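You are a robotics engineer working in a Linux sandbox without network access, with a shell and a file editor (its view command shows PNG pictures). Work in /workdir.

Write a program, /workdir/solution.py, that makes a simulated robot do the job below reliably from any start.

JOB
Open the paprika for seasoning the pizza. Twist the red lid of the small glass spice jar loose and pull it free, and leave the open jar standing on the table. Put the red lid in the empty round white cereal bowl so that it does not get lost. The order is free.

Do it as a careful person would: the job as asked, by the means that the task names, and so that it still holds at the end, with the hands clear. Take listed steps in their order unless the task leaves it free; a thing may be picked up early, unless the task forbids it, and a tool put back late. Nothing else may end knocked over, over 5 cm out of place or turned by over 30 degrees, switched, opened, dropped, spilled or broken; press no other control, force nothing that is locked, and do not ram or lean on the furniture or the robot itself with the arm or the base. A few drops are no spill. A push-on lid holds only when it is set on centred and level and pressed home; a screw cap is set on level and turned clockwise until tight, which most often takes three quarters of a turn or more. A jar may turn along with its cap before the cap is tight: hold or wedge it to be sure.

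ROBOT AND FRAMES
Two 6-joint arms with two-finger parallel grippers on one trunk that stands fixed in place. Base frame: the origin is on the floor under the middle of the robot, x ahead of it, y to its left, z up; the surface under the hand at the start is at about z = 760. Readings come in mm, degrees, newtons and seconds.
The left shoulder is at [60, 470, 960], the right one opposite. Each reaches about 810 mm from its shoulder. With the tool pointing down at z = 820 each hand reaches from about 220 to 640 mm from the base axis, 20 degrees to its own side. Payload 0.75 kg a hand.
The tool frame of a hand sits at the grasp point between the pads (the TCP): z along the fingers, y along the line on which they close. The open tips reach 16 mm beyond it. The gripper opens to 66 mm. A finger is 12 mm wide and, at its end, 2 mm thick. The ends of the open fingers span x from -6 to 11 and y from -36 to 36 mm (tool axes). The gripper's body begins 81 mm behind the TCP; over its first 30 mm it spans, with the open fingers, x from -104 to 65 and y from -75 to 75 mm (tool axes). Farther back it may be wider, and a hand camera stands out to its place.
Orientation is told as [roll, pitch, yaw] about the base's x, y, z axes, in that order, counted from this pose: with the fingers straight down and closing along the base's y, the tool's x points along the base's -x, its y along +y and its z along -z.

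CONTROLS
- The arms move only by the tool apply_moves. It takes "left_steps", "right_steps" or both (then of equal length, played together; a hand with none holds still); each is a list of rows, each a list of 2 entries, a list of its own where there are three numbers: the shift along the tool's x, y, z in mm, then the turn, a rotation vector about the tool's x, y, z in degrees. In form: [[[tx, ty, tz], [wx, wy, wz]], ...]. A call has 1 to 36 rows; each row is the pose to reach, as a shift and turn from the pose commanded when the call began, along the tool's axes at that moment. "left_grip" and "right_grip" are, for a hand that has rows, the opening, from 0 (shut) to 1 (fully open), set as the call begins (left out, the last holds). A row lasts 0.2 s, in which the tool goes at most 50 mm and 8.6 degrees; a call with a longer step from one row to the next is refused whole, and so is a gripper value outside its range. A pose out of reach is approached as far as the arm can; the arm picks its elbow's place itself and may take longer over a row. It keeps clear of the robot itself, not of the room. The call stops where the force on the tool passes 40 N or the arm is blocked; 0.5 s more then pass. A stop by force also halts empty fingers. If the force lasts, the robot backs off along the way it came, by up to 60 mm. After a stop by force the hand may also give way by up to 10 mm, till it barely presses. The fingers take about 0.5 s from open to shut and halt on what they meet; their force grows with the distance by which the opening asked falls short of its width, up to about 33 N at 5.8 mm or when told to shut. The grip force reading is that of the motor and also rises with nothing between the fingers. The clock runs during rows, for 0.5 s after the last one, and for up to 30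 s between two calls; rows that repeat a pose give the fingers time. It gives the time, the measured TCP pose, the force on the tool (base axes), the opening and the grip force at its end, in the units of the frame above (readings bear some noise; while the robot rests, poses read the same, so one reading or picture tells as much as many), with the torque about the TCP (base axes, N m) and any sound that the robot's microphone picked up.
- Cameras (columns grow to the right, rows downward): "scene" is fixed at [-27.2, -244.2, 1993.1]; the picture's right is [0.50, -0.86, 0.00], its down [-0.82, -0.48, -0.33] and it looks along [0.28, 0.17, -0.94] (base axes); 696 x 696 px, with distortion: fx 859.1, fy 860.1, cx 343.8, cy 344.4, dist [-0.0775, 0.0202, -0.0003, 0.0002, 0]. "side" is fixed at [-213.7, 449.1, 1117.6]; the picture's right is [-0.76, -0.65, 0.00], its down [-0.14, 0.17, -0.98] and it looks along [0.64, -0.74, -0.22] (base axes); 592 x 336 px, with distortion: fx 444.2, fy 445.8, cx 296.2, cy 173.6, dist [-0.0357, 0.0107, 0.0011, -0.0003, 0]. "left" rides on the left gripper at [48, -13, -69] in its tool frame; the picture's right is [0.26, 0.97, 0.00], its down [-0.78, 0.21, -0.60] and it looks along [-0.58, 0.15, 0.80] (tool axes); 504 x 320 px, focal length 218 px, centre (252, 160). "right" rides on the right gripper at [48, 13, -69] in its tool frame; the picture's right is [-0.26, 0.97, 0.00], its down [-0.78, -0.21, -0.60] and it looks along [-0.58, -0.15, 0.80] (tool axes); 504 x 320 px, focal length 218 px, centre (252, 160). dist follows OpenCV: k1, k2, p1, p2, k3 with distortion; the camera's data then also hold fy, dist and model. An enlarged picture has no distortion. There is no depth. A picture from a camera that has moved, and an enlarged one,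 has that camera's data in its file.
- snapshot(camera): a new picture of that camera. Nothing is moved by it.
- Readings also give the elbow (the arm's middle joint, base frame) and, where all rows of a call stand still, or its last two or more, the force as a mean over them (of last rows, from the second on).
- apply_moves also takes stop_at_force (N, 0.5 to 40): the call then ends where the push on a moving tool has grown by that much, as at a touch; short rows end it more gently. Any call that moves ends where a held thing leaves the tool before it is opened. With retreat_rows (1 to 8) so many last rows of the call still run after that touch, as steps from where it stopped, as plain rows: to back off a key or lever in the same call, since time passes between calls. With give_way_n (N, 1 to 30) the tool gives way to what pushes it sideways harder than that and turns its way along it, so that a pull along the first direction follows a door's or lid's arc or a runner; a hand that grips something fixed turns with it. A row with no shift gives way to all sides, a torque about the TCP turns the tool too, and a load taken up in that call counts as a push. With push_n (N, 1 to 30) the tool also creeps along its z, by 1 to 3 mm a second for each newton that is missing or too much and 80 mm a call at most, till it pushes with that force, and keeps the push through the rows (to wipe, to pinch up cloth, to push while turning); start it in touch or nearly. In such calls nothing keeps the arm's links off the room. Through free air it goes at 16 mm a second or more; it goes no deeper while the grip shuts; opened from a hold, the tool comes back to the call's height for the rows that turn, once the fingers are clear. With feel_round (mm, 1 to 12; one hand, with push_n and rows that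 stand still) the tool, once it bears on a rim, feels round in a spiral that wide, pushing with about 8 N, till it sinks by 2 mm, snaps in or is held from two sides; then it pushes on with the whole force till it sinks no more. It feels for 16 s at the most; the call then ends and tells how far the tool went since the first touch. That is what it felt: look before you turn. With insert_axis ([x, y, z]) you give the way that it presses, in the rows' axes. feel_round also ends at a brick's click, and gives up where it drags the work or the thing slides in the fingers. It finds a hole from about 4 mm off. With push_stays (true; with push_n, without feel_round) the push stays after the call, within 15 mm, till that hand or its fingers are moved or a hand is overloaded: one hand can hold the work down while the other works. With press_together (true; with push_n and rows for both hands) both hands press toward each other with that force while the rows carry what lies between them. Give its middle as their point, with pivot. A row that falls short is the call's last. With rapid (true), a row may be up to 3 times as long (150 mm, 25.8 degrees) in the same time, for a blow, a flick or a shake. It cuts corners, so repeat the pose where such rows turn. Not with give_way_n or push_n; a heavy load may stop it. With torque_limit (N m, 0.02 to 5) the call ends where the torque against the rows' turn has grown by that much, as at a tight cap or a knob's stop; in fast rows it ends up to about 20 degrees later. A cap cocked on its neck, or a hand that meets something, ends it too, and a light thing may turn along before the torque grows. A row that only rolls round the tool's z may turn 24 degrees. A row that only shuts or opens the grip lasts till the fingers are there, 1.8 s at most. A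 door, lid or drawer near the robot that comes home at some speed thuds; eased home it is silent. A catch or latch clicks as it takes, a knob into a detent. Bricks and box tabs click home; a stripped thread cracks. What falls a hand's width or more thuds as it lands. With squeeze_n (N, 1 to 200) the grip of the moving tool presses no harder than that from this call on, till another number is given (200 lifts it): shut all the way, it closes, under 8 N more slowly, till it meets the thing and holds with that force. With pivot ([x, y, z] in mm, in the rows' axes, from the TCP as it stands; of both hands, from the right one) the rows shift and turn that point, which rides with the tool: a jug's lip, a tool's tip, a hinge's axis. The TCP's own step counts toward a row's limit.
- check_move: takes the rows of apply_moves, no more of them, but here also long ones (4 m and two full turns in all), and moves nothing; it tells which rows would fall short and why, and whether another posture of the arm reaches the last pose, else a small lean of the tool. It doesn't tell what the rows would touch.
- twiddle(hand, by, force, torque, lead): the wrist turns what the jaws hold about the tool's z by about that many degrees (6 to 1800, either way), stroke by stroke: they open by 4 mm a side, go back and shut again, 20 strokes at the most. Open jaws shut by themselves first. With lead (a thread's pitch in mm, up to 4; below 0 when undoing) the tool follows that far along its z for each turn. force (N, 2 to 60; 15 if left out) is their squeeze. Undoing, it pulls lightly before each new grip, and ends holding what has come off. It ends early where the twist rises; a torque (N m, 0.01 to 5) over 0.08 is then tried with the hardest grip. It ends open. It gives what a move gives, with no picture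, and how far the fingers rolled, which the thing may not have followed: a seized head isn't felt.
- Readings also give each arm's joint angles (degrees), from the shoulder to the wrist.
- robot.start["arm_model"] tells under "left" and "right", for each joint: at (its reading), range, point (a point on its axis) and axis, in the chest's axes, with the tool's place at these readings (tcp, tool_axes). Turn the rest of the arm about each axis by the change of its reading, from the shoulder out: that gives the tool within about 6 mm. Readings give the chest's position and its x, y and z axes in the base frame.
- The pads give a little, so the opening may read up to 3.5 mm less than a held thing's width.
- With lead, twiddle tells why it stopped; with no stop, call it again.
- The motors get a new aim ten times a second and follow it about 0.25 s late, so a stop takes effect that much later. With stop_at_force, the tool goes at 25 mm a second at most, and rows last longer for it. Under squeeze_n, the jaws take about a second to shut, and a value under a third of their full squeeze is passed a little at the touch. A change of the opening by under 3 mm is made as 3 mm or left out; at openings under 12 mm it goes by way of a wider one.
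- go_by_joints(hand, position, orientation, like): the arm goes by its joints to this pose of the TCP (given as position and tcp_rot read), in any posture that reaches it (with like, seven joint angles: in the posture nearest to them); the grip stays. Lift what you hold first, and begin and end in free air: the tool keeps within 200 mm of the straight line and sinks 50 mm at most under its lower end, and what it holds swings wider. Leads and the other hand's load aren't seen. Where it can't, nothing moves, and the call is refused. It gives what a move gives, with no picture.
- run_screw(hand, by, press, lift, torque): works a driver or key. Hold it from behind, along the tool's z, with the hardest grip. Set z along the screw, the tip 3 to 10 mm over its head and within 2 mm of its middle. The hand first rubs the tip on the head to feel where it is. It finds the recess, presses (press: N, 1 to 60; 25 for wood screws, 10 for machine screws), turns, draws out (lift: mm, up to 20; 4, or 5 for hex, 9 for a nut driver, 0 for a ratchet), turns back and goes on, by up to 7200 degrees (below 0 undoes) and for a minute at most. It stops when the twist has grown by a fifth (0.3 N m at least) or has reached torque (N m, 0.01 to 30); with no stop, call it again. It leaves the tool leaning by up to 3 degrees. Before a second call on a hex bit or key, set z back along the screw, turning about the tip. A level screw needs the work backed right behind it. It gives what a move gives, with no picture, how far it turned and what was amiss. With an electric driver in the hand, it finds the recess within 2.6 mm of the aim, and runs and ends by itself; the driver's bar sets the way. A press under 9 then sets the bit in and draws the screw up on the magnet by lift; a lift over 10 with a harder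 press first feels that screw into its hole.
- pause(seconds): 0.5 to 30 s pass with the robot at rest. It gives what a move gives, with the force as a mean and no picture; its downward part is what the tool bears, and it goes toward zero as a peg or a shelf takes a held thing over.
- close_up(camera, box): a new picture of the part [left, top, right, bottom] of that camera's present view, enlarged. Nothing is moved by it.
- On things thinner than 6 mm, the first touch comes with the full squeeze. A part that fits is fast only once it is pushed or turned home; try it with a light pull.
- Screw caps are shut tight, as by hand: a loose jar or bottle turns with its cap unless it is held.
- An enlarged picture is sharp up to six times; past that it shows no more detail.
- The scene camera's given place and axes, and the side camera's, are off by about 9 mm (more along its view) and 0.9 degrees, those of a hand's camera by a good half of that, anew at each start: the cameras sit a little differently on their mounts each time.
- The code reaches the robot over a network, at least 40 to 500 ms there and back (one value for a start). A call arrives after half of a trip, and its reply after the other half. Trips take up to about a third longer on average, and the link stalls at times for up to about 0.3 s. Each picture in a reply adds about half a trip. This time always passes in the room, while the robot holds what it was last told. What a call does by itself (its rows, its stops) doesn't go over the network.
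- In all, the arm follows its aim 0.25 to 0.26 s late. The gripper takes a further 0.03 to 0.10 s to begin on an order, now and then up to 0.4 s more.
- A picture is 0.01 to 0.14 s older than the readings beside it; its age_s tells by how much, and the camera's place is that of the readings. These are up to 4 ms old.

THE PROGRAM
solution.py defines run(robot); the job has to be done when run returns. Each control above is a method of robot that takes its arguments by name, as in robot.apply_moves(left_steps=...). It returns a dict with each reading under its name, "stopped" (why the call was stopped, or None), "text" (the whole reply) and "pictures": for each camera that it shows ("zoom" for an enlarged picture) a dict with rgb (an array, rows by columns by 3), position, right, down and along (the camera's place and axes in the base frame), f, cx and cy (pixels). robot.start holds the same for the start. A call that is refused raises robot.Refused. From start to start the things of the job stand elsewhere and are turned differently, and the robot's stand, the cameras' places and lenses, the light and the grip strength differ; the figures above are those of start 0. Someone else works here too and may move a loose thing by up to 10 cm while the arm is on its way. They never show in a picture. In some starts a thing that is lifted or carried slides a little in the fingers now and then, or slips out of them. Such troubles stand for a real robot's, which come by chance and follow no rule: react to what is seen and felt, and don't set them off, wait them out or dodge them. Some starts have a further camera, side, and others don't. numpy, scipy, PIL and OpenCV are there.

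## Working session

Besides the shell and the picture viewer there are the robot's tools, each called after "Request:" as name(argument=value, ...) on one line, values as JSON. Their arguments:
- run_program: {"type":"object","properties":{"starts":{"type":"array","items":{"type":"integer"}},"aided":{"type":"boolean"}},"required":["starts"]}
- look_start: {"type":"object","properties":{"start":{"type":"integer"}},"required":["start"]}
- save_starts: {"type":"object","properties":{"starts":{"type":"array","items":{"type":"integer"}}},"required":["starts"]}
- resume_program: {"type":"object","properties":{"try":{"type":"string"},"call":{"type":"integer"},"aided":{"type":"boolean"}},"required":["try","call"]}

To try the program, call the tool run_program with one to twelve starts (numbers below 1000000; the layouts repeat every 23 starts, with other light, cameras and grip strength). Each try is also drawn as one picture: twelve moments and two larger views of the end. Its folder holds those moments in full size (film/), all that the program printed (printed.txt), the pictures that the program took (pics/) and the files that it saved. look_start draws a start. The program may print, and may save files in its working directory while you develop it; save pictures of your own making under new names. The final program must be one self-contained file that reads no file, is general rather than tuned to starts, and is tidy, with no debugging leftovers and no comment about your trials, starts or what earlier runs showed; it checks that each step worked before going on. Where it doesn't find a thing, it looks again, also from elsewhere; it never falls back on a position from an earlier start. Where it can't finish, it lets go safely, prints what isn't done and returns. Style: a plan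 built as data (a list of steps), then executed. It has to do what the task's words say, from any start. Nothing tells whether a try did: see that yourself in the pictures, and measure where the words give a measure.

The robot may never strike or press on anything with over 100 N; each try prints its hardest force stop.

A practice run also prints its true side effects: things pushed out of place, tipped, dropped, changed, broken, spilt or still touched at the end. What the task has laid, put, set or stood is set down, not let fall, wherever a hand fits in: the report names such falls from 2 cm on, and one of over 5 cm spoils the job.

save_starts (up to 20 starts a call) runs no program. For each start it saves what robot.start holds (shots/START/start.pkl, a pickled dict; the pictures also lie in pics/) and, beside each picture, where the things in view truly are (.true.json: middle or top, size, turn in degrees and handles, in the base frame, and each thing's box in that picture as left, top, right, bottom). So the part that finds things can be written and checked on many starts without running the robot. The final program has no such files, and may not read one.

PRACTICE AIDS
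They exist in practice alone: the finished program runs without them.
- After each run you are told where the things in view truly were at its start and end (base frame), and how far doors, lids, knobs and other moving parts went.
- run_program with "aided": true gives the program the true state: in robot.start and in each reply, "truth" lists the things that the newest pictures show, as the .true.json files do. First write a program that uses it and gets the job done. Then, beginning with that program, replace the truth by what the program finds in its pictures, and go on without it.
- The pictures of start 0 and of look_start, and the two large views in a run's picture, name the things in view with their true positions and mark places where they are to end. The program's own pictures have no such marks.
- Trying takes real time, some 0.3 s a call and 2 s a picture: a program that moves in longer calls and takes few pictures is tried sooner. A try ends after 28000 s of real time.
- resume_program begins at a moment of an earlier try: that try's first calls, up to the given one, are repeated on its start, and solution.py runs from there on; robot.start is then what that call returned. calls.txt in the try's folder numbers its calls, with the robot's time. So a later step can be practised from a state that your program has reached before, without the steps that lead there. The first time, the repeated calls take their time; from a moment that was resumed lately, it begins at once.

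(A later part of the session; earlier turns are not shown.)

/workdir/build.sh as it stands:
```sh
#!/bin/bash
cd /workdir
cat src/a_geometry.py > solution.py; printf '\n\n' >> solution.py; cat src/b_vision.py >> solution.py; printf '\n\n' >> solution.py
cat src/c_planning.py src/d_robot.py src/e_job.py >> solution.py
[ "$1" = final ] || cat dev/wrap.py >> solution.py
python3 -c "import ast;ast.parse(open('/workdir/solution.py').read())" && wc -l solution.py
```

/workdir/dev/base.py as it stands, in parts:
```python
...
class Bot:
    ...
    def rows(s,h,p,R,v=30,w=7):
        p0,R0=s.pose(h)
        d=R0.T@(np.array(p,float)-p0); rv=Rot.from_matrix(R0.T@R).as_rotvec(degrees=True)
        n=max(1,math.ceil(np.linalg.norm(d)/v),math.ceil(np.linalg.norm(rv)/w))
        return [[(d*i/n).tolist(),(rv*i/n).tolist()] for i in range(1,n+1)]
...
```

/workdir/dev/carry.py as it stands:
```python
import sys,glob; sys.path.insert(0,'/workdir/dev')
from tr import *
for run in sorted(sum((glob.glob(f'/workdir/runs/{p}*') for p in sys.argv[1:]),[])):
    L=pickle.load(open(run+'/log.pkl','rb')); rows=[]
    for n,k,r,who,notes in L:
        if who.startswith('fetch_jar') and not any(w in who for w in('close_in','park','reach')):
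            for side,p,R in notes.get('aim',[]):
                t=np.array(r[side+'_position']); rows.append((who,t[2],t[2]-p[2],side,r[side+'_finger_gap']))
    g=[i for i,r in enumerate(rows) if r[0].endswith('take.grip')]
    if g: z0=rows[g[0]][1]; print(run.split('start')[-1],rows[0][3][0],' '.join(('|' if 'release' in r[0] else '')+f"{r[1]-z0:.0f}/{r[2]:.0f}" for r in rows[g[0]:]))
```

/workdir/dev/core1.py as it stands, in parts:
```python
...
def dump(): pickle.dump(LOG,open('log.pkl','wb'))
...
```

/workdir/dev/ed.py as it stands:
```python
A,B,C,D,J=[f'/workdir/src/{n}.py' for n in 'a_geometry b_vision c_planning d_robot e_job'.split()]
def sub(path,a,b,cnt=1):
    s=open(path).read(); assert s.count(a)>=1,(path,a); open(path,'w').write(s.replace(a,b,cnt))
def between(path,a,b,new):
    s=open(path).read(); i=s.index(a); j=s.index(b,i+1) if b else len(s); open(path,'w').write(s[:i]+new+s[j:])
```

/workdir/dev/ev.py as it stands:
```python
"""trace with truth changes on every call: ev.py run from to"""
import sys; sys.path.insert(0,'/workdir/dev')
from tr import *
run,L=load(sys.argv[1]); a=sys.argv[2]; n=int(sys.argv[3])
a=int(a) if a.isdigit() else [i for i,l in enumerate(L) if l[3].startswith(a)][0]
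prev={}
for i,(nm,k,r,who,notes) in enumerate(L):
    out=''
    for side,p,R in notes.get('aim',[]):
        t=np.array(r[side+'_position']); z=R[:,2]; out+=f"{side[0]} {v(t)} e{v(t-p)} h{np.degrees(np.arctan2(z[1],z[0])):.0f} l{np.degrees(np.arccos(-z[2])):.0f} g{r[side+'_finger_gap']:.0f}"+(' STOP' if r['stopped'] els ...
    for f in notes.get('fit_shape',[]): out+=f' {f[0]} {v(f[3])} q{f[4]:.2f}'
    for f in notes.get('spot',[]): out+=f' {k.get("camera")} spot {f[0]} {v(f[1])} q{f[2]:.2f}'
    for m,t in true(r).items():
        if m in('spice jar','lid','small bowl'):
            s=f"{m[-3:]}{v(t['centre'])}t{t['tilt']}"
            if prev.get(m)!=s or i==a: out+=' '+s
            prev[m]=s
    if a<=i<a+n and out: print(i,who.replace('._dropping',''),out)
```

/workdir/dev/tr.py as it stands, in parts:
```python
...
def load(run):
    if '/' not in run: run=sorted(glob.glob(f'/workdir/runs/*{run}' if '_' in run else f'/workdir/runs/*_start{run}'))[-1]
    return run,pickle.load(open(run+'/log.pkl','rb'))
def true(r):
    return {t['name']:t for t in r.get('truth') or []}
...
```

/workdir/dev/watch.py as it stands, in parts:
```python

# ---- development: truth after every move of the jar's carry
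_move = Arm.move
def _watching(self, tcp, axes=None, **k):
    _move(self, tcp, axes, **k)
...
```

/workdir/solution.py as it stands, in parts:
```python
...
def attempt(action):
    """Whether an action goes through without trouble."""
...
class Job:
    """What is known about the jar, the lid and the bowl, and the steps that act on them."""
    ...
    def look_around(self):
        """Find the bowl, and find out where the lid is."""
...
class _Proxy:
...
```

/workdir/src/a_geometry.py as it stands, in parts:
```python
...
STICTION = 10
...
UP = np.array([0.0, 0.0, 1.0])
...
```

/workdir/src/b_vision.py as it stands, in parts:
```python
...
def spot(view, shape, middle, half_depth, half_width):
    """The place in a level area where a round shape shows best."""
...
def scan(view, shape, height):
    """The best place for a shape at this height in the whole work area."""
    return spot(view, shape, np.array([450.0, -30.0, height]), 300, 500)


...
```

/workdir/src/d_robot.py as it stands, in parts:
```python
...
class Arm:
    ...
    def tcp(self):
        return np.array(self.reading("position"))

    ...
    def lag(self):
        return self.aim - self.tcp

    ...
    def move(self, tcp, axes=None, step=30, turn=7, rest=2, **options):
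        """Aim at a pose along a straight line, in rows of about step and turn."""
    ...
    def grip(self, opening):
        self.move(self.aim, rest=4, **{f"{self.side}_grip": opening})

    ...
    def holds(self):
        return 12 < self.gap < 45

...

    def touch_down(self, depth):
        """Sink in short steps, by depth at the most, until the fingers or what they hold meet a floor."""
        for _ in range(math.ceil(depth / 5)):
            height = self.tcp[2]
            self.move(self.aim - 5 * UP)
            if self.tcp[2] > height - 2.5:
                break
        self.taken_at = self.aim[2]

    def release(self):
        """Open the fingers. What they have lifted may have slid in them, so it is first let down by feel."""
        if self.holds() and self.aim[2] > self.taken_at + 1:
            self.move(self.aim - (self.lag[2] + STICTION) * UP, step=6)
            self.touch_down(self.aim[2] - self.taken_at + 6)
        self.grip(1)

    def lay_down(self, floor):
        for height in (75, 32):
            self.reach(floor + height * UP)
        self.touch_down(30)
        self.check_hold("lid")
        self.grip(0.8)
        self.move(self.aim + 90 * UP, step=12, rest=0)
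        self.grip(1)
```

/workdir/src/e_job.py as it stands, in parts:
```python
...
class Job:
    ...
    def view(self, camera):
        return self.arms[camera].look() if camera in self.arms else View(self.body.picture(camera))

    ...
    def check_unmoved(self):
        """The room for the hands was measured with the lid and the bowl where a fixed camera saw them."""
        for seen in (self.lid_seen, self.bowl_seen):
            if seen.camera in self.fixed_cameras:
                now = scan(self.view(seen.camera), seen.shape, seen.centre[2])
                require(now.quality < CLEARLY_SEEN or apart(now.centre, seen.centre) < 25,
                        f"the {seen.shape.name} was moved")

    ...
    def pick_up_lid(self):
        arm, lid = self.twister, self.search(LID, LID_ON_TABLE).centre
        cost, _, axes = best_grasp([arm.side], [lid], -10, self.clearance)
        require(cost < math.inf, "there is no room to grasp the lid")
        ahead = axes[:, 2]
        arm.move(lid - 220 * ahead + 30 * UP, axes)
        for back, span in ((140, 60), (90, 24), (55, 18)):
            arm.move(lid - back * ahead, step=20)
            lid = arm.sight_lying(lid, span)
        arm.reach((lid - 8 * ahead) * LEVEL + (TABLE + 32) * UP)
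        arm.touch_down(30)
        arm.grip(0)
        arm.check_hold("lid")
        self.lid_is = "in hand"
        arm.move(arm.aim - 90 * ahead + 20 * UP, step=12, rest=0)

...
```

```bash
cd /workdir && python3 dev/sm.py 024 | cut -c1-160; python3 dev/carry.py 024 | cut -c1-170; python3 dev/ev.py 024_start219 22 40 | cut -c1-150; python3 dev/tr.py 024_start219 34 56 | cut -c1-200
```

```text
024_start217 [c44 sh(-60,-40) h-80 st(38, 60, 60) right] strokes 5 tilt 0 F 27 b:lay_l0.58
024_start218 [c42 sh(-20,-40) h-70 st(38, 50, 60) left] strokes 5 tilt 0 F 31 b:lay_l0.56
024_start219 [c45 sh(-40,-80) h-100 st(38, 50, 60) left] strokes 0 tilt 0 F 24 
024_start220 [c39 sh(0,0) h-90 st(45, 40, 40) ] strokes 7 tilt 0 F 23 b:lay_l0.62
024_start221 [c45 sh(-20,-100) h-90 st(38, 60, 60) left] strokes 5 tilt 0 F 21 b:lay_l0.52
024_start222 [c89 sh(-100,-120) h-60 st(38, 60, 60) left] strokes 5 tilt 0 F 23 b:lay_l0.65
024_start223 [c74 sh(-40,-120) h-110 st(45, 30, 60) left] strokes 5 tilt 0 F 23 b:lay_l0.65
024_start225 [c28 sh(0,0) h-70 st(45, 50, 40) ] strokes 8 tilt 0 F 27 b:lay_l0.62
024_start226 [c39 sh(-40,-60) h-90 st(38, 60, 60) left] strokes 5 tilt 0 F 28 
024_start227 [c22 sh(0,0) h-90 st(45, 40, 60) ] strokes 5 tilt 0 F 28 b:lay_l0.65
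024_start228 [c34 sh(-20,-40) h-90 st(38, 60, 60) left] strokes 5 tilt 0 F 29 b:lay_l0.60
024_start233 [c120 sh(-140,-80) h-60 st(38, 60, 60) left] strokes 5 tilt 0 F 29 b:lay_l0.65
217 r 0/3 0/-9 0/-21 4/-28 11/-29 18/-23 19/-22 21/-20 21/-20 22/-19 |19/7 |13/6 |9/7 |3/6 |0/8 |-0/13 |-6/7
218 l 0/3 0/-9 0/-20 9/-23 20/-15 32/-4 36/0 |28/2 |25/5 |21/6 |20/9 |17/6
219 l 0/3 0/-8 0/-20 11/-21 20/-13 29/-4 34/2 34/1 34/1 |26/3 |25/6 |24/6
221 l 0/6 0/-6 2/-16 12/-16 24/-4 29/1 28/-0 28/1 28/0 28/0 |22/3 |18/4 |14/6 |8/5 |2/4 |1/8 |1/7
222 l 0/6 -0/-6 -0/-19 11/-20 13/-19 15/-17 16/-16 18/-14 22/-10 27/-5 32/-0 30/-2 32/-0 |24/2 |19/3 |14/3 |9/2 |4/3 |2/5 |2/5
223 l 0/4 -0/-9 2/-19 11/-20 17/-15 24/-8 32/0 32/0 32/0 32/0 31/-0 32/-0 |24/2 |20/3 |16/4 |11/4 |6/4 |2/5 |0/9 |0/9
226 l 0/7 0/-5 1/-16 12/-16 17/-11 23/-5 28/0 30/2 30/2 |25/5 |21/6 |17/7 |11/6 |6/6 |2/7 |0/10 |-3/7
228 l 0/8 0/-4 0/-16 11/-17 19/-10 29/0 31/2 |26/5 |21/6 |16/5 |12/6 |7/6 |2/6 |0/9 |-2/7
233 l 0/2 0/-10 0/-21 9/-24 18/-19 18/-19 18/-18 18/-18 18/-18 19/-18 19/-18 18/-18 18/-18 |13/5 |8/5 |2/3 |1/7 |-1/5
22 look_around.survey l (440,185,1012) e(-2,1,1) h-99 l3 g66
24 look_around.survey.sight.look  lid (421,116,850) q0.88
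25 look_around.survey.park.travel l (292,369,1008) e(2,-1,-2) h-45 l10 g66
26 look_around.survey.check_unmoved.view  scene spot lid (444,120,854) q1.00
27 look_around.survey.check_unmoved.view  scene spot bowl (483,-120,828) q1.00
29 fetch_jar l (391,159,1006) e(-2,3,2) h-49 l20 g66
30 fetch_jar.close_in l (408,140,956) e(1,-0,8) h-49 l20 g66
32 fetch_jar.close_in.sight.look  lid (433,115,851) q0.92
33 fetch_jar.close_in l (422,126,890) e(-2,1,2) h-49 l20 g66
35 fetch_jar.close_in.sight.look  lid (434,113,851) q0.96
36 fetch_jar.take.reach l (430,118,849) e(-2,1,3) h-49 l20 g66
37 fetch_jar.take.reach l (434,114,821) e(-2,2,3) h-49 l20 g66
38 fetch_jar.take.grip l (435,112,821) e(-1,0,3) h-49 l20 g41
39 fetch_jar.check_unmoved.view  scene spot lid (660,-198,854) q0.49
40 fetch_jar.check_unmoved.view  scene spot bowl (483,-120,828) q1.00
41 fetch_jar l (433,113,822) e(-3,2,-8) h-49 l20 g41
42 fetch_jar l (430,116,822) e(-6,4,-20) h-49 l20 g41
43 fetch_jar l (430,116,832) e(-6,4,-21) h-49 l20 g41
44 fetch_jar l (424,100,841) e(-3,4,-13) h-49 l20 g41
45 fetch_jar l (418,83,850) e(-2,3,-4) h-49 l20 g41
46 fetch_jar l (411,67,855) e(-1,3,2) h-49 l20 g41
47 fetch_jar l (403,50,855) e(-1,2,1) h-49 l20 g41
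48 fetch_jar l (395,34,855) e(-0,2,1) h-49 l20 g41
49 fetch_jar.release l (396,33,848) e(0,1,3) h-49 l20 g41
50 fetch_jar.release.touch_down l (397,31,846) e(1,-0,6) h-49 l20 g41
51 fetch_jar.release.grip l (397,31,846) e(2,-0,6) h-49 l20 g66
52 fetch_jar.park.withdraw l (393,36,868) e(-2,5,-22) h-49 l20 g66
53 fetch_jar.park.withdraw l (387,43,945) e(-0,2,-20) h-49 l20 g66
54 fetch_jar.park.travel l (292,368,1010) e(2,-2,-0) h-45 l10 g66
55 fetch_jar.view  scene spot lid (359,-5,854) q0.00
56 let_go.release.grip r (289,-370,1010) e(-1,0,0) h45 l10 g66
57 let_go.release.grip l (291,369,1009) e(1,-1,-1) h-45 l10 g66
58 look_around.search.find.view  scene spot bowl (483,-120,828) q1.00
59 look_around.survey.search.find.view  scene spot lid (570,108,854) q0.54
60 look_around.survey.search.find.view  side spot lid (678,-78,854) q0.62
61 look_around.survey.search.park.park.travel l (289,132,1072) e(-1,2,2) h-10 l5 g66
/workdir/runs/024_start219 253
35 fetch_jar.close_in.sight.look  lid (434,113,851) q0.96
36 fetch_jar.take.reach l (430,118,849) e(-2,1,3) F(-12,11,3) g65.9
37 fetch_jar.take.reach l (434,114,821) e(-2,2,3) F(-12,11,5) g65.9
38 fetch_jar.take.grip l (435,112,821) e(-1,0,3) F(-8,8,2) g41.4
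39 fetch_jar.check_unmoved.view  spot lid (660,-198,854) q0.49
40 fetch_jar.check_unmoved.view  spot bowl (483,-120,828) q1.00
41 fetch_jar l (433,113,822) e(-3,2,-8) F(-2,3,-5) g41.4
42 fetch_jar l (430,116,822) e(-6,4,-20) F(-1,1,-10) g41.4
43 fetch_jar l (430,116,832) e(-6,4,-21) F(1,0,-11) g41.4
44 fetch_jar l (424,100,841) e(-3,4,-13) F(-5,6,-8) g41.4
45 fetch_jar l (418,83,850) e(-2,3,-4) F(-10,11,-2) g41.4
46 fetch_jar l (411,67,855) e(-1,3,2) F(-12,16,-0) g41.4
47 fetch_jar l (403,50,855) e(-1,2,1) F(-13,16,-0) g41.4
48 fetch_jar l (395,34,855) e(-0,2,1) F(-12,17,1) g41.4
49 fetch_jar.release l (396,33,848) e(0,1,3) F(-5,10,2) g41.4
50 fetch_jar.release.touch_down l (397,31,846) e(1,-0,6) F(0,-1,5) g41.4
51 fetch_jar.release.grip l (397,31,846) e(2,-0,6) F(-0,4,4) g65.9
52 fetch_jar.park.withdraw l (393,36,868) e(-2,5,-22) F(-0,1,-10) g65.9
53 fetch_jar.park.withdraw l (387,43,945) e(-0,2,-20) F(-0,1,-10) g65.9
54 fetch_jar.park.travel l (292,368,1010) e(2,-2,-0) F(13,-6,3) g65.9
55 fetch_jar.view  spot lid (359,-5,854) q0.00
56 let_go.release.grip r (289,-370,1010) e(-1,0,0) F(2,0,0) g65.9
```

View /workdir/runs/024_start219/film.png

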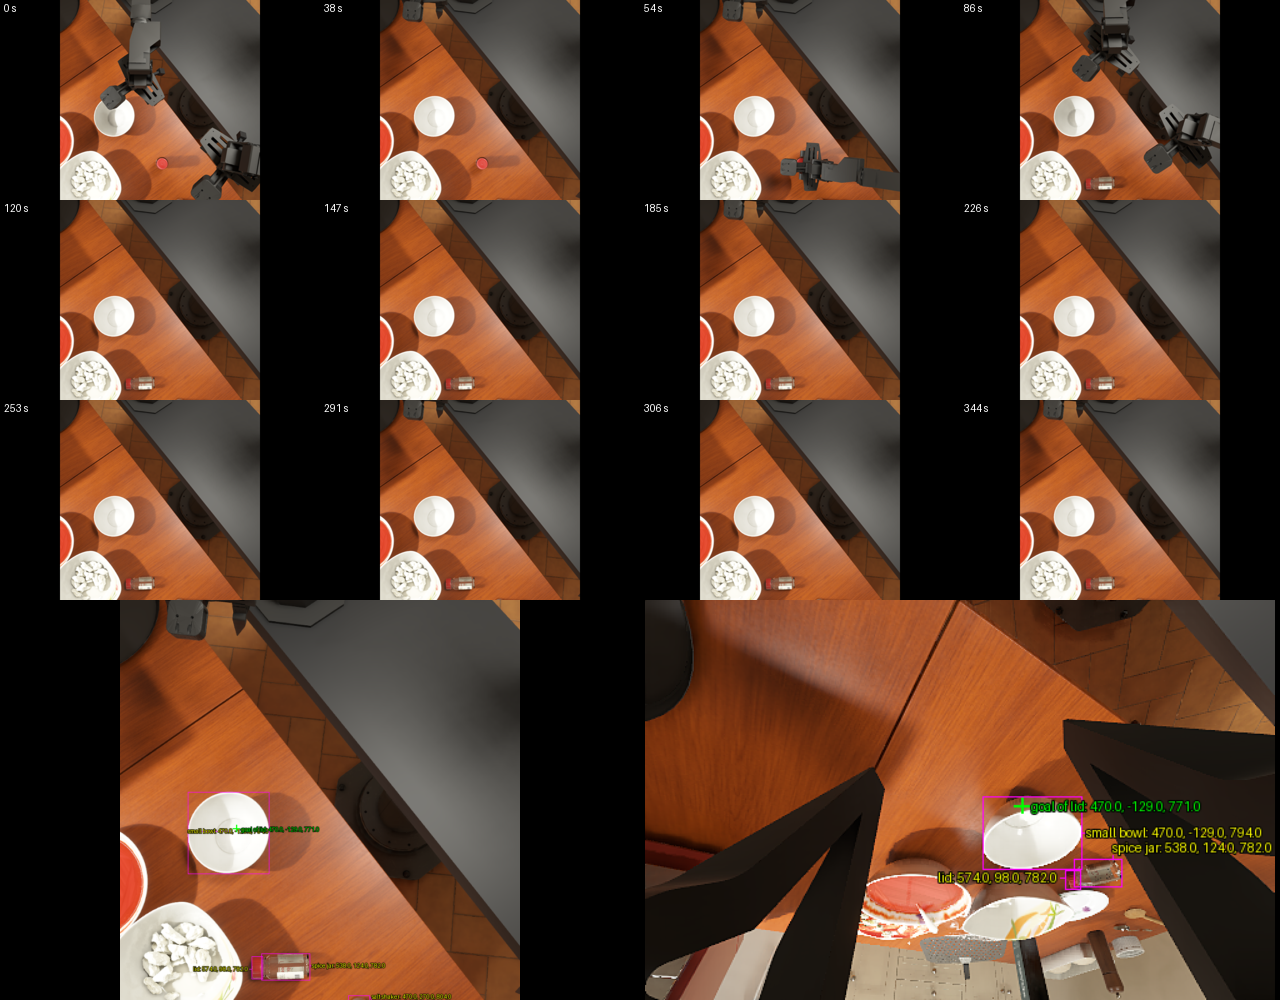

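```bash
cd /workdir && ./build.sh && cat dev/watch.py >> /tmp/w.py && python3 - <<'E'
s=open('/workdir/solution.py').read()
s+=open('/workdir/dev/watch.py').read()+'''
def _stop(self): raise SystemExit
_fetch = Job.fetch_jar
def run(robot):
    try:
        job = Job(_Proxy(robot)); job.look_around()
        if job.tactic.carry: attempt(job.fetch_jar)
    finally: pickle.dump(_LOG, open("log.pkl", "wb"))
'''
open('/workdir/solution.py','w').write(s)
open('/workdir/dev/onlycarry.py','w').write(s[s.index('\n\n# ---- development: truth after'):])
E
tail -25 solution.py | head -12
```

```text
984 solution.py
def _arrived(self, reply, tcp, axes):
    _note("aim", (self.side, np.array(tcp), axes)); return _arrive(self, reply, tcp, axes)
Arm.arrive = _arrived
_run = run
def run(robot):
    try: _run(_Proxy(robot))
    finally: pickle.dump(_LOG, open("log.pkl", "wb"))


# ---- development: truth after every move of the jar's carry
_move = Arm.move
def _watching(self, tcp, axes=None, **k):
```

Request:
run_program(starts=[219], aided=true)

```text
start 219: the program ran to its end; ended at 89 s after 82 calls; force stops 0; side effects: none; picture: runs/025_start219/film.png
truly, at the start (base frame, mm): spice jar middle [432.0, 111.0, 810.0], turned 152.0 degrees; lid middle [432.0, 111.0, 854.0], turned 152.0 degrees; small bowl middle [470.0, -129.0, 794.0], turned 94.0 degrees; salt shaker middle [470.0, 270.0, 804.0], turned -90.0 degrees; mozzarella piece middle [634.0, -19.0, 795.0], turned -87.0 degrees; mozzarella piece middle [632.0, 6.0, 794.0], turned -80.0 degrees; mozzarella piece middle [664.0, -42.0, 805.0], turned -89.0 degrees; mozzarella piece middle [647.0, -35.0, 784.0], turned -98.0 degrees; mozzarella crumb middle [627.0, 30.0, 772.0],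 turned -82.0 degrees; mozzarella piece middle [647.0, -11.0, 778.0], turned -88.0 degrees; mozzarella piece middle [671.0, -13.0, 801.0], turned -56.0 degrees; mozzarella piece middle [653.0, 8.0, 791.0], turned -92.0 degrees; mozzarella piece middle [649.0, 36.0, 790.0], turned -100.0 degrees; mozzarella piece middle [675.0, -39.0, 785.0], turned -95.0 degrees; mozzarella piece middle [688.0, -48.0, 798.0], turned -91.0 degrees; mozzarella piece middle [678.0, -13.0, 786.0], turned -84.0 degrees
truly, at the end (base frame, mm): spice jar middle [396.0, 26.0, 810.0], turned 152.0 degrees; lid middle [396.0, 26.0, 854.0], turned 152.0 degrees; small bowl middle [470.0, -129.0, 794.0], turned 94.0 degrees; salt shaker middle [470.0, 270.0, 804.0], turned -90.0 degrees
```

```bash
cd /workdir && python3 dev/ev.py 025_start219 fetch_jar.take 50 | sed 's/fetch_jar//; s/._watching//' | cut -c1-130; sed -n 45,56p runs/024_start219/calls.txt | cut -c1-150
```

```text
37 .take.reach l (430,118,848) e(-2,1,2) h-49 l20 g66 jar(432,111,810)t0 lid(432,111,854)t0 owl(470,-129,794)t0
39 .take.reach l (435,113,822) e(-2,0,3) h-49 l20 g66
41 .take.grip l (436,113,822) e(-1,0,3) h-49 l20 g41 jar(433,111,810)t0 lid(433,111,855)t0
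43 .check_unmoved.view  scene spot lid (660,-198,854) q0.49
44 .check_unmoved.view  scene spot bowl (483,-120,828) q1.00 lid(433,110,855)t0
45  l (434,114,822) e(-3,2,-9) h-49 l20 g41 jar(431,112,810)t1 lid(431,112,855)t1
47  l (431,116,822) e(-6,4,-20) h-49 l20 g41 jar(428,115,811)t2 lid(429,113,855)t2
48   jar(428,114,811)t2
49  l (431,116,833) e(-6,4,-21) h-49 l20 g41 jar(427,115,821)t2 lid(429,114,865)t2
50   jar(428,115,821)t2
51  l (426,101,841) e(-3,5,-13) h-49 l20 g41 jar(423,99,829)t1 lid(423,98,874)t1
53  l (420,83,851) e(-1,3,-4) h-49 l20 g41 jar(416,81,839)t0 lid(416,81,883)t0
55  l (412,67,856) e(-1,3,1) h-49 l20 g41 jar(409,64,844)t1 lid(408,65,888)t1
56   jar(408,64,844)t1
57  l (404,51,856) e(-0,3,1) h-49 l20 g41 jar(401,48,844)t1 lid(401,49,888)t1
58   lid(400,48,888)t1
59  l (397,34,856) e(-0,2,1) h-49 l20 g41 jar(393,32,843)t1 lid(393,32,888)t1
61 .release l (397,33,848) e(0,1,2) h-49 l20 g41 jar(393,31,836)t0 lid(393,31,880)t0
63 .release.touch_down l (398,32,845) e(2,-0,5) h-49 l20 g41 jar(394,29,833)t1 lid(394,30,877)t1
65 .release.touch_down l (399,31,841) e(2,-1,6) h-49 l20 g41 jar(395,28,829)t1 lid(395,29,874)t1
66 .release.touch_down  lid(394,29,873)t1
67 .release.touch_down l (398,31,836) e(2,-1,6) h-49 l20 g41 jar(395,28,824)t1 lid(394,29,868)t1
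69 .release.touch_down l (399,30,831) e(2,-2,6) h-49 l20 g41 jar(395,28,819)t1 lid(395,28,864)t1
71 .release.touch_down l (399,30,827) e(3,-2,7) h-49 l20 g41 jar(395,27,815)t1 lid(395,28,859)t1
73 .release.touch_down l (399,30,823) e(3,-2,7) h-49 l20 g41 jar(396,27,810)t1 lid(395,28,855)t1
75 .release.touch_down l (400,29,822) e(4,-4,12) h-49 l20 g41 jar(397,26,810)t1 lid(397,27,855)t1
77 .release.grip l (399,30,817) e(3,-2,7) h-49 l20 g66 jar(396,26,810)t0 lid(396,26,854)t0
79 .park.withdraw l (394,37,839) e(-2,5,-22) h-49 l20 g66
80 .park.withdraw l (385,48,944) e(1,2,-21) h-49 l20 g66
81 .park.travel l (292,369,1008) e(2,-1,-2) h-45 l10 g66
82 .view  scene spot lid (410,34,854) q1.00
45 60.5 s apply_moves
46 61.6 s apply_moves
47 62.7 s apply_moves
48 63.7 s apply_moves
49 65.2 s apply_moves
50 66.6 s apply_moves
51 68.5 s apply_moves
52 70.2 s apply_moves
53 71.8 s apply_moves
54 75.3 s apply_moves
55 75.5 s snapshot
56 77.3 s apply_moves
```

```bash
cd /workdir && python3 - <<'E'
exec(open('/workdir/dev/ed.py').read())
between(D,"    def touch_down(self","    def lay_down",'''    def touch_down(self, depth):
        """Sink in short steps, by depth at the most, until a floor holds up two of them in a row; then ease off.

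        The joints' friction alone can hold up a single step.
        """
        heights = [math.inf, self.tcp[2]]
        for _ in range(math.ceil(depth / 5)):
            self.move(self.aim - 5 * UP)
            heights.append(self.tcp[2])
            if heights[-3] - heights[-1] < 3.5:
                break
        self.hang(3)
        self.taken_at = self.aim[2]

    def hang(self, slack):
        """Aim so far below where the tool is."""
        self.move(self.aim - (self.lag[2] + slack) * UP, step=6)

    def release(self):
        """Open the fingers. What they have lifted may have slid in them, so it is first let down by feel."""
        if self.holds() and self.aim[2] > self.taken_at + 1:
            self.hang(STICTION)
            self.touch_down(self.aim[2] - self.taken_at + 10)
        self.grip(1)

''')
sub(D,"        self.touch_down(30)\n        self.check_hold","        self.touch_down(35)\n        self.check_hold")
sub(J,"arm.touch_down(30)","arm.touch_down(35)")
E
./build.sh; cat > dev/td.py <<'E'
import sys,glob; sys.path.insert(0,'/workdir/dev')
from tr import *
for run in sorted(sum((glob.glob(f'/workdir/runs/{p}*') for p in sys.argv[1:]),[])):
    L=pickle.load(open(run+'/log.pkl','rb')); rows=[]
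    for n,k,r,who,notes in L:
        if 'lay_down' in who:
            for side,p,R in notes.get('aim',[]):
                t=np.array(r[side+'_position']); rows.append(f"{who.split('.')[-1][0]}{t[2]:.0f}/{t[2]-p[2]:.0f}")
    print(run.split('start')[-1],' '.join(rows))
E
python3 dev/td.py 023 024
```

```text
993 solution.py
207 r838/3 r798/7 t793/6 t789/7 t789/12 g785/8 l854/-13 g855/-11
208 r844/2 r806/7 t800/7 t796/8 t791/7 t788/10 g788/10 l859/-10 g860/-8
209 r838/4 r798/7 t794/8 t789/7 t785/8 t785/13 g785/13 l850/-12 g851/-10
210 r838/3 r801/8 t795/7 t791/8 t785/7 t785/12 g785/12 l848/-16 g848/-15
211 r840/2 r803/9 t798/9 t791/7 t787/8 t785/11 g786/11 l846/-18 g848/-16
212 r838/3 r800/8 t795/8 t789/7 t784/7 t784/12 g784/12 l846/-16 g847/-15
213 r845/5 r806/10 t800/9 t796/10 t790/9 t790/14 g790/14 l848/-18 g849/-17
214 r847/5 r807/9 t802/9 t797/9 t792/9 t792/14 g790/12 l848/-20 g849/-18
215 r842/5 r801/10 t796/9 t790/9 t786/9 t785/13 g785/13 l846/-15 g848/-13
216 r839/4 r798/7 t791/6 t787/6 t785/9 g784/8 l851/-15 g853/-12
224 r842/1 r803/6 t798/6 t794/6 t789/7 t789/11 g788/11 l850/-18 g853/-14
229 r847/5 r810/9 t804/8 t800/9 t794/8 t792/11 t791/15 g791/16 l855/-11 g858/-8
217 r849/5 r809/9 t803/8 t798/8 t794/8 t790/10 t790/15 g790/15 l855/-10 g856/-9
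218 r839/3 r801/6 t795/6 t792/7 t789/10 g786/7 l859/-10 g861/-9
219 
220 r845/3 r805/6 t800/6 t795/6 t790/6 t789/10 g789/10 l849/-20 g851/-18
221 r840/5 r801/8 t796/8 t790/7 t789/11 g789/11 l850/-18 g851/-17
222 r843/6 r800/8 t796/9 t790/8 t787/9 t787/14 g787/14 l850/-12 g852/-10
223 r842/3 r804/8 t799/8 t793/7 t789/8 t789/13 g788/12 l853/-13 g854/-12
225 r836/2 r796/6 t791/6 t787/7 t784/8 t783/13 g783/12 l844/-16 g845/-16
226 r838/5 r795/8 t791/9 t785/8 t783/11 g784/12 l848/-14 g851/-11
227 r838/3 r804/9 t798/8 t793/8 t788/8 t787/12 g787/12 l850/-15 g852/-13
228 r844/3 r806/8 t802/8 t797/8 t791/8 t787/8 t787/13 g787/14 l845/-19 g847/-16
233 r839/3 r799/7 t793/6 t788/6 t785/8 t785/13 g786/13 l851/-12 g851/-11
```

```bash
cd /workdir && cat dev/onlycarry.py >> solution.py && cat > dev/open.py <<'E'
import sys,glob; sys.path.insert(0,'/workdir/dev')
from tr import *
for run in sorted(sum((glob.glob(f'/workdir/runs/{p}*') for p in sys.argv[1:]),[])):
    L=pickle.load(open(run+'/log.pkl','rb')); T={}; out=[]; mt=0; z0=None; last=None
    for n,k,r,who,notes in L:
        T=dict(T,**true(r))
        for side,p,R in notes.get('aim',[]):
            last=(who,r[side+'_position'][2],r[side+'_position'][2]-p[2])
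            if 'take.grip' in who: z0=last[1]
        if n=='snapshot' and who.startswith('fetch_jar') and z0 and 'spice jar' in T and 'check_un' not in who and 'view' not in who:
            j=T['spice jar']; mt=max(mt,j['tilt'])
            if 'release' in last[0]: out.append(f"{last[1]-z0:.0f}/{last[2]:.0f}:{j['centre'][2]-810:.0f}t{j['tilt']}")
    print(run.split('start')[-1],'maxtilt',mt,' '.join(out))
E
```

```text
(no output)
```

Request:
run_program(starts=[219,218,222,221,242,241,234,246], aided=true)

```text
start 219: the program ran to its end; ended at 93 s after 86 calls; force stops 0; side effects: none; picture: runs/026_start219/film.png
truly, at the start (base frame, mm): spice jar middle [432.0, 111.0, 810.0], turned 152.0 degrees; lid middle [432.0, 111.0, 854.0], turned 152.0 degrees; small bowl middle [470.0, -129.0, 794.0], turned 94.0 degrees; salt shaker middle [470.0, 270.0, 804.0], turned -90.0 degrees; mozzarella piece middle [634.0, -19.0, 795.0], turned -87.0 degrees; mozzarella piece middle [632.0, 6.0, 794.0], turned -80.0 degrees; mozzarella piece middle [664.0, -42.0, 805.0], turned -89.0 degrees; mozzarella piece middle [647.0, -35.0, 784.0], turned -98.0 degrees; mozzarella crumb middle [627.0, 30.0, 772.0], turned -82.0 degrees; mozzarella piece middle [647.0, -11.0, 778.0], turned -88.0 degrees; mozzarella piece middle [671.0, -13.0, 801.0], turned -56.0 degrees; mozzarella piece middle [653.0, 8.0, 791.0], turned -92.0 degrees; mozzarella piece middle [649.0, 36.0, 790.0], turned -100.0 degrees; mozzarella piece middle [675.0, -39.0, 785.0], turned -95.0 degrees; mozzarella piece middle [688.0, -48.0, 798.0], turned -91.0 degrees; mozzarella piece middle [678.0, -13.0, 786.0], turned -84.0 degrees
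truly, at the end (base frame, mm): spice jar middle [395.0, 26.0, 810.0], turned 152.0 degrees; lid middle [395.0, 26.0, 854.0], turned 152.0 degrees; small bowl middle [470.0, -129.0, 794.0], turned 94.0 degrees; salt shaker middle [470.0, 270.0, 804.0], turned -90.0 degrees

start 218: the program ran to its end; ended at 81 s after 82 calls; force stops 0; side effects: none; picture: runs/026_start218/film.png
truly, at the start (base frame, mm): spice jar middle [458.0, 32.0, 810.0], turned 99.0 degrees; lid middle [458.0, 32.0, 854.0], turned 99.0 degrees; small bowl middle [322.0, -125.0, 794.0], turned -46.0 degrees; salt shaker middle [420.0, 270.0, 804.0], turned -90.0 degrees; mozzarella piece middle [584.0, -19.0, 795.0], turned -87.0 degrees; mozzarella piece middle [582.0, 6.0, 794.0], turned -80.0 degrees; mozzarella piece middle [614.0, -42.0, 805.0], turned -89.0 degrees; mozzarella piece middle [597.0, -35.0, 784.0], turned -98.0 degrees; mozzarella piece middle [621.0, -13.0, 801.0], turned -56.0 degrees; mozzarella piece middle [603.0, 8.0, 791.0], turned -92.0 degrees; mozzarella piece middle [638.0, -48.0, 798.0], turned -91.0 degrees; mozzarella piece middle [599.0, 36.0, 790.0], turned -100.0 degrees; mozzarella piece middle [613.0, 15.0, 778.0], turned -104.0 degrees; square bowl middle [634.0, 15.0, 804.0], turned -90.0 degrees; mozzarella piece middle [649.0, -32.0, 780.0], turned -87.0 degrees; mozzarella piece middle [660.0, -20.0, 795.0], turned -106.0 degrees
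truly, at the end (base frame, mm): spice jar middle [444.0, -10.0, 810.0], turned 95.0 degrees; lid middle [444.0, -10.0, 854.0], turned 95.0 degrees; small bowl middle [322.0, -125.0, 794.0], turned -46.0 degrees; salt shaker middle [420.0, 270.0, 804.0], turned -90.0 degrees; pastry brush middle [520.0, 580.0, 766.0], turned -85.0 degrees; wooden spoon middle [600.0, 550.0, 768.0], turned -94.0 degrees; flowered plate middle [636.0, 218.0, 769.0], turned -90.0 degrees

start 222: the program ran to its end; ended at 82 s after 82 calls; force stops 0; side effects: none; picture: runs/026_start222/film.png
truly, at the start (base frame, mm): spice jar middle [452.0, 153.0, 810.0], turned 42.0 degrees; lid middle [452.0, 153.0, 854.0], turned 42.0 degrees; small bowl middle [370.0, -105.0, 794.0], turned 139.0 degrees; mozzarella piece middle [582.0, -45.0, 794.0], turned -80.0 degrees; mozzarella piece middle [584.0, -69.0, 795.0], turned -87.0 degrees; mozzarella crumb middle [577.0, -20.0, 772.0], turned -82.0 degrees; mozzarella piece middle [614.0, -92.0, 805.0], turned -89.0 degrees; mozzarella piece middle [603.0, -42.0, 791.0], turned -92.0 degrees; mozzarella piece middle [597.0, -85.0, 784.0], turned -98.0 degrees; mozzarella piece middle [599.0, -15.0, 790.0], turned -100.0 degrees; mozzarella piece middle [597.0, -61.0, 778.0], turned -88.0 degrees; mozzarella piece middle [621.0, -63.0, 801.0], turned -56.0 degrees; salt shaker middle [420.0, 220.0, 804.0], turned -90.0 degrees; mozzarella piece middle [613.0, -35.0, 778.0], turned -104.0 degrees; square bowl middle [634.0, -35.0, 804.0], turned -90.0 degrees; mozzarella piece middle [628.0, -63.0, 786.0], turned -84.0 degrees
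truly, at the end (base frame, mm): spice jar middle [347.0, 35.0, 810.0], turned 39.0 degrees; lid middle [347.0, 35.0, 854.0], turned 39.0 degrees; small bowl middle [370.0, -105.0, 794.0], turned 139.0 degrees; salt shaker middle [420.0, 220.0, 804.0], turned -90.0 degrees; pastry brush middle [520.0, 530.0, 766.0], turned -85.0 degrees; wooden spoon middle [600.0, 500.0, 768.0], turned -94.0 degrees

start 221: the program ran to its end; ended at 93 s after 84 calls; force stops 0; side effects: none; picture: runs/026_start221/film.png
truly, at the start (base frame, mm): spice jar middle [372.0, 146.0, 810.0], turned 118.0 degrees; lid middle [372.0, 146.0, 854.0], turned 118.0 degrees; small bowl middle [513.0, -163.0, 794.0], turned 175.0 degrees; mozzarella piece middle [634.0, 31.0, 795.0], turned -87.0 degrees; mozzarella piece middle [632.0, 56.0, 794.0], turned -80.0 degrees; mozzarella piece middle [664.0, 8.0, 805.0], turned -89.0 degrees; mozzarella piece middle [647.0, 15.0, 784.0], turned -98.0 degrees; salt shaker middle [470.0, 320.0, 804.0], turned -90.0 degrees; mozzarella piece middle [647.0, 39.0, 778.0], turned -88.0 degrees; mozzarella crumb middle [627.0, 80.0, 772.0], turned -82.0 degrees; mozzarella piece middle [671.0, 37.0, 801.0], turned -56.0 degrees; mozzarella piece middle [653.0, 58.0, 791.0], turned -92.0 degrees; mozzarella piece middle [675.0, 11.0, 785.0], turned -95.0 degrees; mozzarella piece middle [649.0, 86.0, 790.0], turned -100.0 degrees; mozzarella piece middle [688.0, 2.0, 798.0], turned -91.0 degrees; mozzarella piece middle [678.0, 37.0, 786.0], turned -84.0 degrees
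truly, at the end (base frame, mm): spice jar middle [354.0, 46.0, 810.0], turned 116.0 degrees; lid middle [354.0, 46.0, 854.0], turned 116.0 degrees; small bowl middle [513.0, -163.0, 794.0], turned 175.0 degrees; salt shaker middle [470.0, 320.0, 804.0], turned -90.0 degrees; pizza pan middle [440.0, -680.0, 769.0], turned -90.0 degrees; pastry brush middle [570.0, 630.0, 766.0], turned -85.0 degrees

start 242: the program ran to its end; ended at 118 s after 86 calls; force stops 0; side effects: none; picture: runs/026_start242/film.png
truly, at the start (base frame, mm): spice jar middle [432.0, 111.0, 810.0], turned 152.0 degrees; lid middle [432.0, 111.0, 854.0], turned 152.0 degrees; small bowl middle [470.0, -129.0, 794.0], turned 94.0 degrees; salt shaker middle [470.0, 270.0, 804.0], turned -90.0 degrees; mozzarella piece middle [634.0, -19.0, 795.0], turned -87.0 degrees; mozzarella piece middle [632.0, 5.0, 794.0], turned -80.0 degrees; mozzarella piece middle [664.0, -42.0, 805.0], turned -89.0 degrees; mozzarella piece middle [647.0, -35.0, 784.0], turned -98.0 degrees; mozzarella piece middle [647.0, -11.0, 778.0], turned -88.0 degrees; mozzarella piece middle [671.0, -13.0, 801.0], turned -56.0 degrees; mozzarella crumb middle [627.0, 30.0, 772.0], turned -82.0 degrees; mozzarella piece middle [653.0, 8.0, 791.0], turned -92.0 degrees; mozzarella piece middle [688.0, -48.0, 798.0], turned -91.0 degrees; mozzarella piece middle [675.0, -39.0, 785.0], turned -95.0 degrees; mozzarella piece middle [649.0, 35.0, 790.0], turned -100.0 degrees
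truly, at the end (base frame, mm): spice jar middle [394.0, 27.0, 810.0], turned 152.0 degrees; lid middle [394.0, 27.0, 854.0], turned 152.0 degrees; small bowl middle [470.0, -129.0, 794.0], turned 94.0 degrees; salt shaker middle [470.0, 270.0, 804.0], turned -90.0 degrees; pastry brush middle [570.0, 580.0, 766.0], turned -85.0 degrees

start 241: the program ran to its end; ended at 91 s after 76 calls; force stops 0; side effects: none; picture: runs/026_start241/film.png
truly, at the start (base frame, mm): spice jar middle [458.0, 32.0, 810.0], turned 99.0 degrees; lid middle [458.0, 32.0, 854.0], turned 99.0 degrees; small bowl middle [322.0, -125.0, 794.0], turned -46.0 degrees; salt shaker middle [420.0, 270.0, 804.0], turned -90.0 degrees; mozzarella piece middle [582.0, 6.0, 794.0], turned -80.0 degrees; mozzarella crumb middle [577.0, 30.0, 772.0], turned -82.0 degrees; mozzarella piece middle [584.0, -19.0, 795.0], turned -87.0 degrees; mozzarella piece middle [599.0, 36.0, 790.0], turned -100.0 degrees; mozzarella piece middle [603.0, 8.0, 791.0], turned -92.0 degrees; mozzarella piece middle [597.0, -11.0, 778.0], turned -88.0 degrees; mozzarella piece middle [621.0, -13.0, 801.0], turned -56.0 degrees; mozzarella piece middle [613.0, 15.0, 778.0], turned -104.0 degrees; mozzarella piece middle [597.0, -35.0, 784.0], turned -98.0 degrees; mozzarella piece middle [614.0, -42.0, 805.0], turned -89.0 degrees; square bowl middle [634.0, 15.0, 804.0], turned -90.0 degrees; mozzarella crumb middle [627.0, 37.0, 769.0], turned -88.0 degrees
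truly, at the end (base frame, mm): spice jar middle [422.0, 8.0, 810.0], turned 96.0 degrees; lid middle [422.0, 8.0, 854.0], turned 96.0 degrees; small bowl middle [322.0, -125.0, 794.0], turned -46.0 degrees; salt shaker middle [420.0, 270.0, 804.0], turned -90.0 degrees; pastry brush middle [520.0, 580.0, 766.0], turned -85.0 degrees; wooden spoon middle [600.0, 550.0, 768.0], turned -94.0 degrees; flowered plate middle [636.0, 218.0, 769.0], turned -90.0 degrees

start 234: the program ran to its end; ended at 103 s after 90 calls; force stops 0; side effects: none; picture: runs/026_start234/film.png
truly, at the start (base frame, mm): spice jar middle [445.0, 135.0, 810.0], turned -18.0 degrees; lid middle [445.0, 135.0, 854.0], turned -18.0 degrees; small bowl middle [502.0, -164.0, 794.0], turned -7.0 degrees; salt shaker middle [470.0, 320.0, 804.0], turned -90.0 degrees; mozzarella piece middle [632.0, 55.0, 794.0], turned -80.0 degrees; mozzarella crumb middle [627.0, 80.0, 772.0], turned -82.0 degrees; mozzarella piece middle [649.0, 85.0, 790.0], turned -100.0 degrees; mozzarella piece middle [634.0, 31.0, 795.0], turned -87.0 degrees; mozzarella piece middle [653.0, 58.0, 791.0], turned -92.0 degrees; mozzarella piece middle [647.0, 39.0, 778.0], turned -88.0 degrees; mozzarella piece middle [671.0, 37.0, 801.0], turned -56.0 degrees; mozzarella piece middle [663.0, 65.0, 778.0], turned -104.0 degrees; flowered plate middle [686.0, 267.0, 769.0], turned -90.0 degrees; square bowl middle [684.0, 65.0, 804.0], turned -90.0 degrees; mozzarella crumb middle [689.0, 126.0, 773.0], turned -75.0 degrees; mozzarella piece middle [664.0, 8.0, 805.0], turned -89.0 degrees
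truly, at the end (base frame, mm): spice jar middle [386.0, 35.0, 810.0], turned -17.0 degrees; lid middle [386.0, 35.0, 854.0], turned -17.0 degrees; small bowl middle [502.0, -164.0, 794.0], turned -7.0 degrees; salt shaker middle [470.0, 320.0, 804.0], turned -90.0 degrees; pizza pan middle [440.0, -680.0, 769.0], turned -90.0 degrees; pastry brush middle [570.0, 630.0, 766.0], turned -85.0 degrees

start 246: the program ran to its end; ended at 97 s after 88 calls; force stops 0; side effects: none; picture: runs/026_start246/film.png
truly, at the start (base frame, mm): spice jar middle [477.0, 172.0, 810.0], turned 57.0 degrees; lid middle [477.0, 172.0, 854.0], turned 57.0 degrees; small bowl middle [393.0, -120.0, 794.0], turned -88.0 degrees; salt shaker middle [470.0, 320.0, 804.0], turned -90.0 degrees; mozzarella piece middle [634.0, 31.0, 795.0], turned -87.0 degrees; mozzarella piece middle [632.0, 56.0, 794.0], turned -80.0 degrees; mozzarella piece middle [664.0, 8.0, 805.0], turned -89.0 degrees; mozzarella piece middle [647.0, 15.0, 784.0], turned -98.0 degrees; mozzarella piece middle [647.0, 39.0, 778.0], turned -88.0 degrees; mozzarella crumb middle [627.0, 80.0, 772.0], turned -82.0 degrees; mozzarella piece middle [671.0, 37.0, 801.0], turned -56.0 degrees; mozzarella piece middle [653.0, 58.0, 791.0], turned -92.0 degrees; mozzarella piece middle [675.0, 11.0, 785.0], turned -95.0 degrees; mozzarella piece middle [688.0, 2.0, 798.0], turned -91.0 degrees; mozzarella piece middle [649.0, 86.0, 790.0], turned -100.0 degrees; mozzarella piece middle [678.0, 37.0, 786.0], turned -84.0 degrees
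truly, at the end (base frame, mm): spice jar middle [456.0, 49.0, 810.0], turned 57.0 degrees; lid middle [456.0, 49.0, 854.0], turned 57.0 degrees; small bowl middle [393.0, -120.0, 794.0], turned -88.0 degrees; salt shaker middle [470.0, 320.0, 804.0], turned -90.0 degrees; pizza pan middle [440.0, -680.0, 769.0], turned -90.0 degrees
```

```bash
cd /workdir && python3 dev/open.py 026; python3 dev/ev.py 026_start218 fetch_jar.take 50 | sed 's/fetch_jar//; s/._watching//' | cut -c1-110 | grep "jar(" | head -12
```

```text
218 maxtilt 4 28/3:29t4 24/4:24t4 21/6:21t4 16/5:16t4 10/5:10t4 6/5:5t4 1/6:1t4 1/11:1t4 1/16:1t4 1/3:1t4 -0/2:0t0
219 maxtilt 2 27/3:26t1 23/4:22t1 20/6:20t1 15/6:15t1 10/6:10t1 6/7:5t1 1/7:0t1 1/12:0t1 1/17:0t1 0/3:0t1 -0/2:0t0
221 maxtilt 2 21/3:20t1 18/5:17t1 13/5:13t1 8/4:7t1 3/4:2t1 1/7:0t0 0/12:0t0 0/3:0t0 0/3:0t0
222 maxtilt 4 24/3:1t3 23/7:1t3 23/12:1t4 23/3:1t3 22/2:0t0
234 maxtilt 2 28/5:29t2 24/7:25t2 19/6:20t2 14/7:16t2 10/7:11t2 4/6:4t2 -1/7:0t2 -1/12:0t1 -1/16:0t1 -1/3:0t1 -3/1:0t0
241 maxtilt 3 17/8:17t3 12/8:13t3 6/7:7t3 2/8:2t3 -0/11:0t2 -0/16:0t2 -0/3:1t3 -1/2:0t0
242 maxtilt 2 28/4:27t1 25/6:24t1 20/6:19t1 16/6:15t1 11/7:10t1 5/6:5t1 1/7:0t1 1/12:0t1 0/16:0t1 0/3:0t1 -0/2:0t0
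246 maxtilt 3 24/1:24t1 20/3:20t1 17/5:17t1 12/5:12t1 9/6:8t1 3/6:3t1 0/8:0t1 0/13:0t0 0/3:0t0 0/3:0t0
37 .take.reach l (453,53,844) e(-2,-0,2) h-35 l26 g66 jar(458,32,810)t0 lid(458,32,854)t0 owl(322,-125,794)t0
41 .take.grip l (463,49,819) e(-3,-1,4) h-35 l26 g42 jar(458,31,811)t2 lid(457,29,855)t2
43 .check_unmoved.view  scene spot lid (567,-294,854) q0.82 jar(458,30,811)t2
45  l (462,51,819) e(-3,1,-8) h-35 l26 g41 jar(457,32,811)t3 lid(455,31,855)t3
47  l (460,53,820) e(-5,3,-19) h-35 l26 g41 jar(456,35,811)t3 lid(455,33,856)t3
49  l (461,53,828) e(-5,3,-23) h-35 l26 g41 jar(457,36,818)t4 lid(455,33,862)t4
51  l (456,40,839) e(-2,3,-15) h-35 l26 g41 jar(452,23,829)t4 lid(450,21,873)t4
53  l (452,26,849) e(-1,3,-5) h-35 l26 g41 jar(447,9,840)t4 lid(445,7,884)t4
55  l (445,12,854) e(-0,2,0) h-35 l26 g41 jar(441,-6,845)t4 lid(438,-7,890)t4
57 .release.hang l (446,11,848) e(0,1,3) h-35 l26 g41 jar(441,-8,839)t4 lid(438,-9,883)t4
59 .release.touch_down l (446,10,843) e(1,-0,4) h-35 l26 g41 jar(441,-9,834)t4 lid(438,-10,878)t4
61 .release.touch_down l (447,9,840) e(1,-1,6) h-35 l26 g41 jar(442,-9,831)t4 lid(438,-10,875)t4
```

```bash
cd /workdir && cat > dev/falsepos.py <<'E'
import sys,glob; sys.path.insert(0,'/workdir/dev')
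from tr import *
rows=[]; good=[]
for run in sorted(sum((glob.glob(f'/workdir/runs/{p}*') for p in sys.argv[1:]),[])):
    L=pickle.load(open(run+'/log.pkl','rb')); seen={}
    for i,(n,k,r,who,notes) in enumerate(L):
        for name,c,q in notes.get('spot',[]):
            cam=k.get('camera')
            if cam not in('scene','side'): continue
            if 'check_unmoved' in who and (cam,name) in seen:
                d=np.linalg.norm(c-seen[cam,name])
                if d>25: rows.append((round(q,2),name,run.split('/')[-1],i,who.split('.')[0],cam,c[:2].round().tolist(),round(d)))
            elif q>0.88 or who.startswith('fetch_jar'):
                seen[cam,name]=c; good.append((round(q,2),name,cam,run.split('/')[-1],who.split('.')[0]))
for r in sorted(rows)[::-1][:14]: print(r)
print(len(rows)); print(sorted(good)[:10])
E
python3 dev/falsepos.py 017 019 020 021 022 023 024 026
```

```text
(0.82, 'lid', '026_start218', 43, 'fetch_jar', 'scene', [567.0, -294.0], 335)
(0.79, 'bowl', '024_start217', 40, 'fetch_jar', 'scene', [612.0, -36.0], 281)
(0.75, 'lid', '024_start218', 39, 'fetch_jar', 'scene', [567.0, -294.0], 335)
(0.75, 'lid', '017_start99', 38, 'fetch_jar', 'scene', [297.0, 123.0], 162)
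(0.75, 'bowl', '019_start125', 39, 'fetch_jar', 'scene', [591.0, 123.0], 363)
(0.73, 'lid', '019_start121', 38, 'fetch_jar', 'scene', [735.0, -228.0], 427)
(0.67, 'lid', '023_start209', 39, 'fetch_jar', 'scene', [342.0, -189.0], 302)
(0.64, 'lid', '020_start144', 38, 'fetch_jar', 'scene', [738.0, -225.0], 436)
(0.64, 'lid', '017_start103', 38, 'fetch_jar', 'scene', [705.0, -189.0], 336)
(0.63, 'lid', '023_start214', 39, 'fetch_jar', 'scene', [741.0, -81.0], 357)
(0.63, 'lid', '022_start144', 43, 'fetch_jar', 'scene', [738.0, -222.0], 434)
(0.63, 'lid', '021_start183', 39, 'fetch_jar', 'scene', [720.0, -171.0], 406)
(0.63, 'lid', '017_start108', 38, 'fetch_jar', 'scene', [747.0, -135.0], 420)
(0.62, 'lid', '019_start126', 38, 'fetch_jar', 'scene', [693.0, -177.0], 331)
54
[(0.0, 'lid', 'scene', '024_start219', 'fetch_jar'), (0.54, 'lid', 'scene', '021_start164', 'fetch_jar'), (0.93, 'bowl', 'scene', '024_start220', 'look_around'), (0.96, 'bowl', 'side', '019_start116', 'look_around'), (0.98, 'bowl', 'scene', '024_start226', 'look_around'), (0.98, 'lid', 'scene', '024_start218', 'look_around'), (0.98, 'lid', 'scene', '026_start218', 'look_around'), (0.99, 'bowl', 'side', '023_start208', 'look_around'), (0.99, 'lid', 'scene', '017_start103', 'look_around'), (0.99, 'lid', 'scene', '022_start130', 'fetch_jar')]
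```

```bash
cd /workdir && python3 - <<'E'
exec(open('/workdir/dev/ed.py').read())
sub(J,"now = scan(self.view(seen.camera), seen.shape, seen.centre[2])","now = spot(self.view(seen.camera), seen.shape, seen.centre, 140, 140)")
E
./build.sh
```

```text
993 solution.py
```

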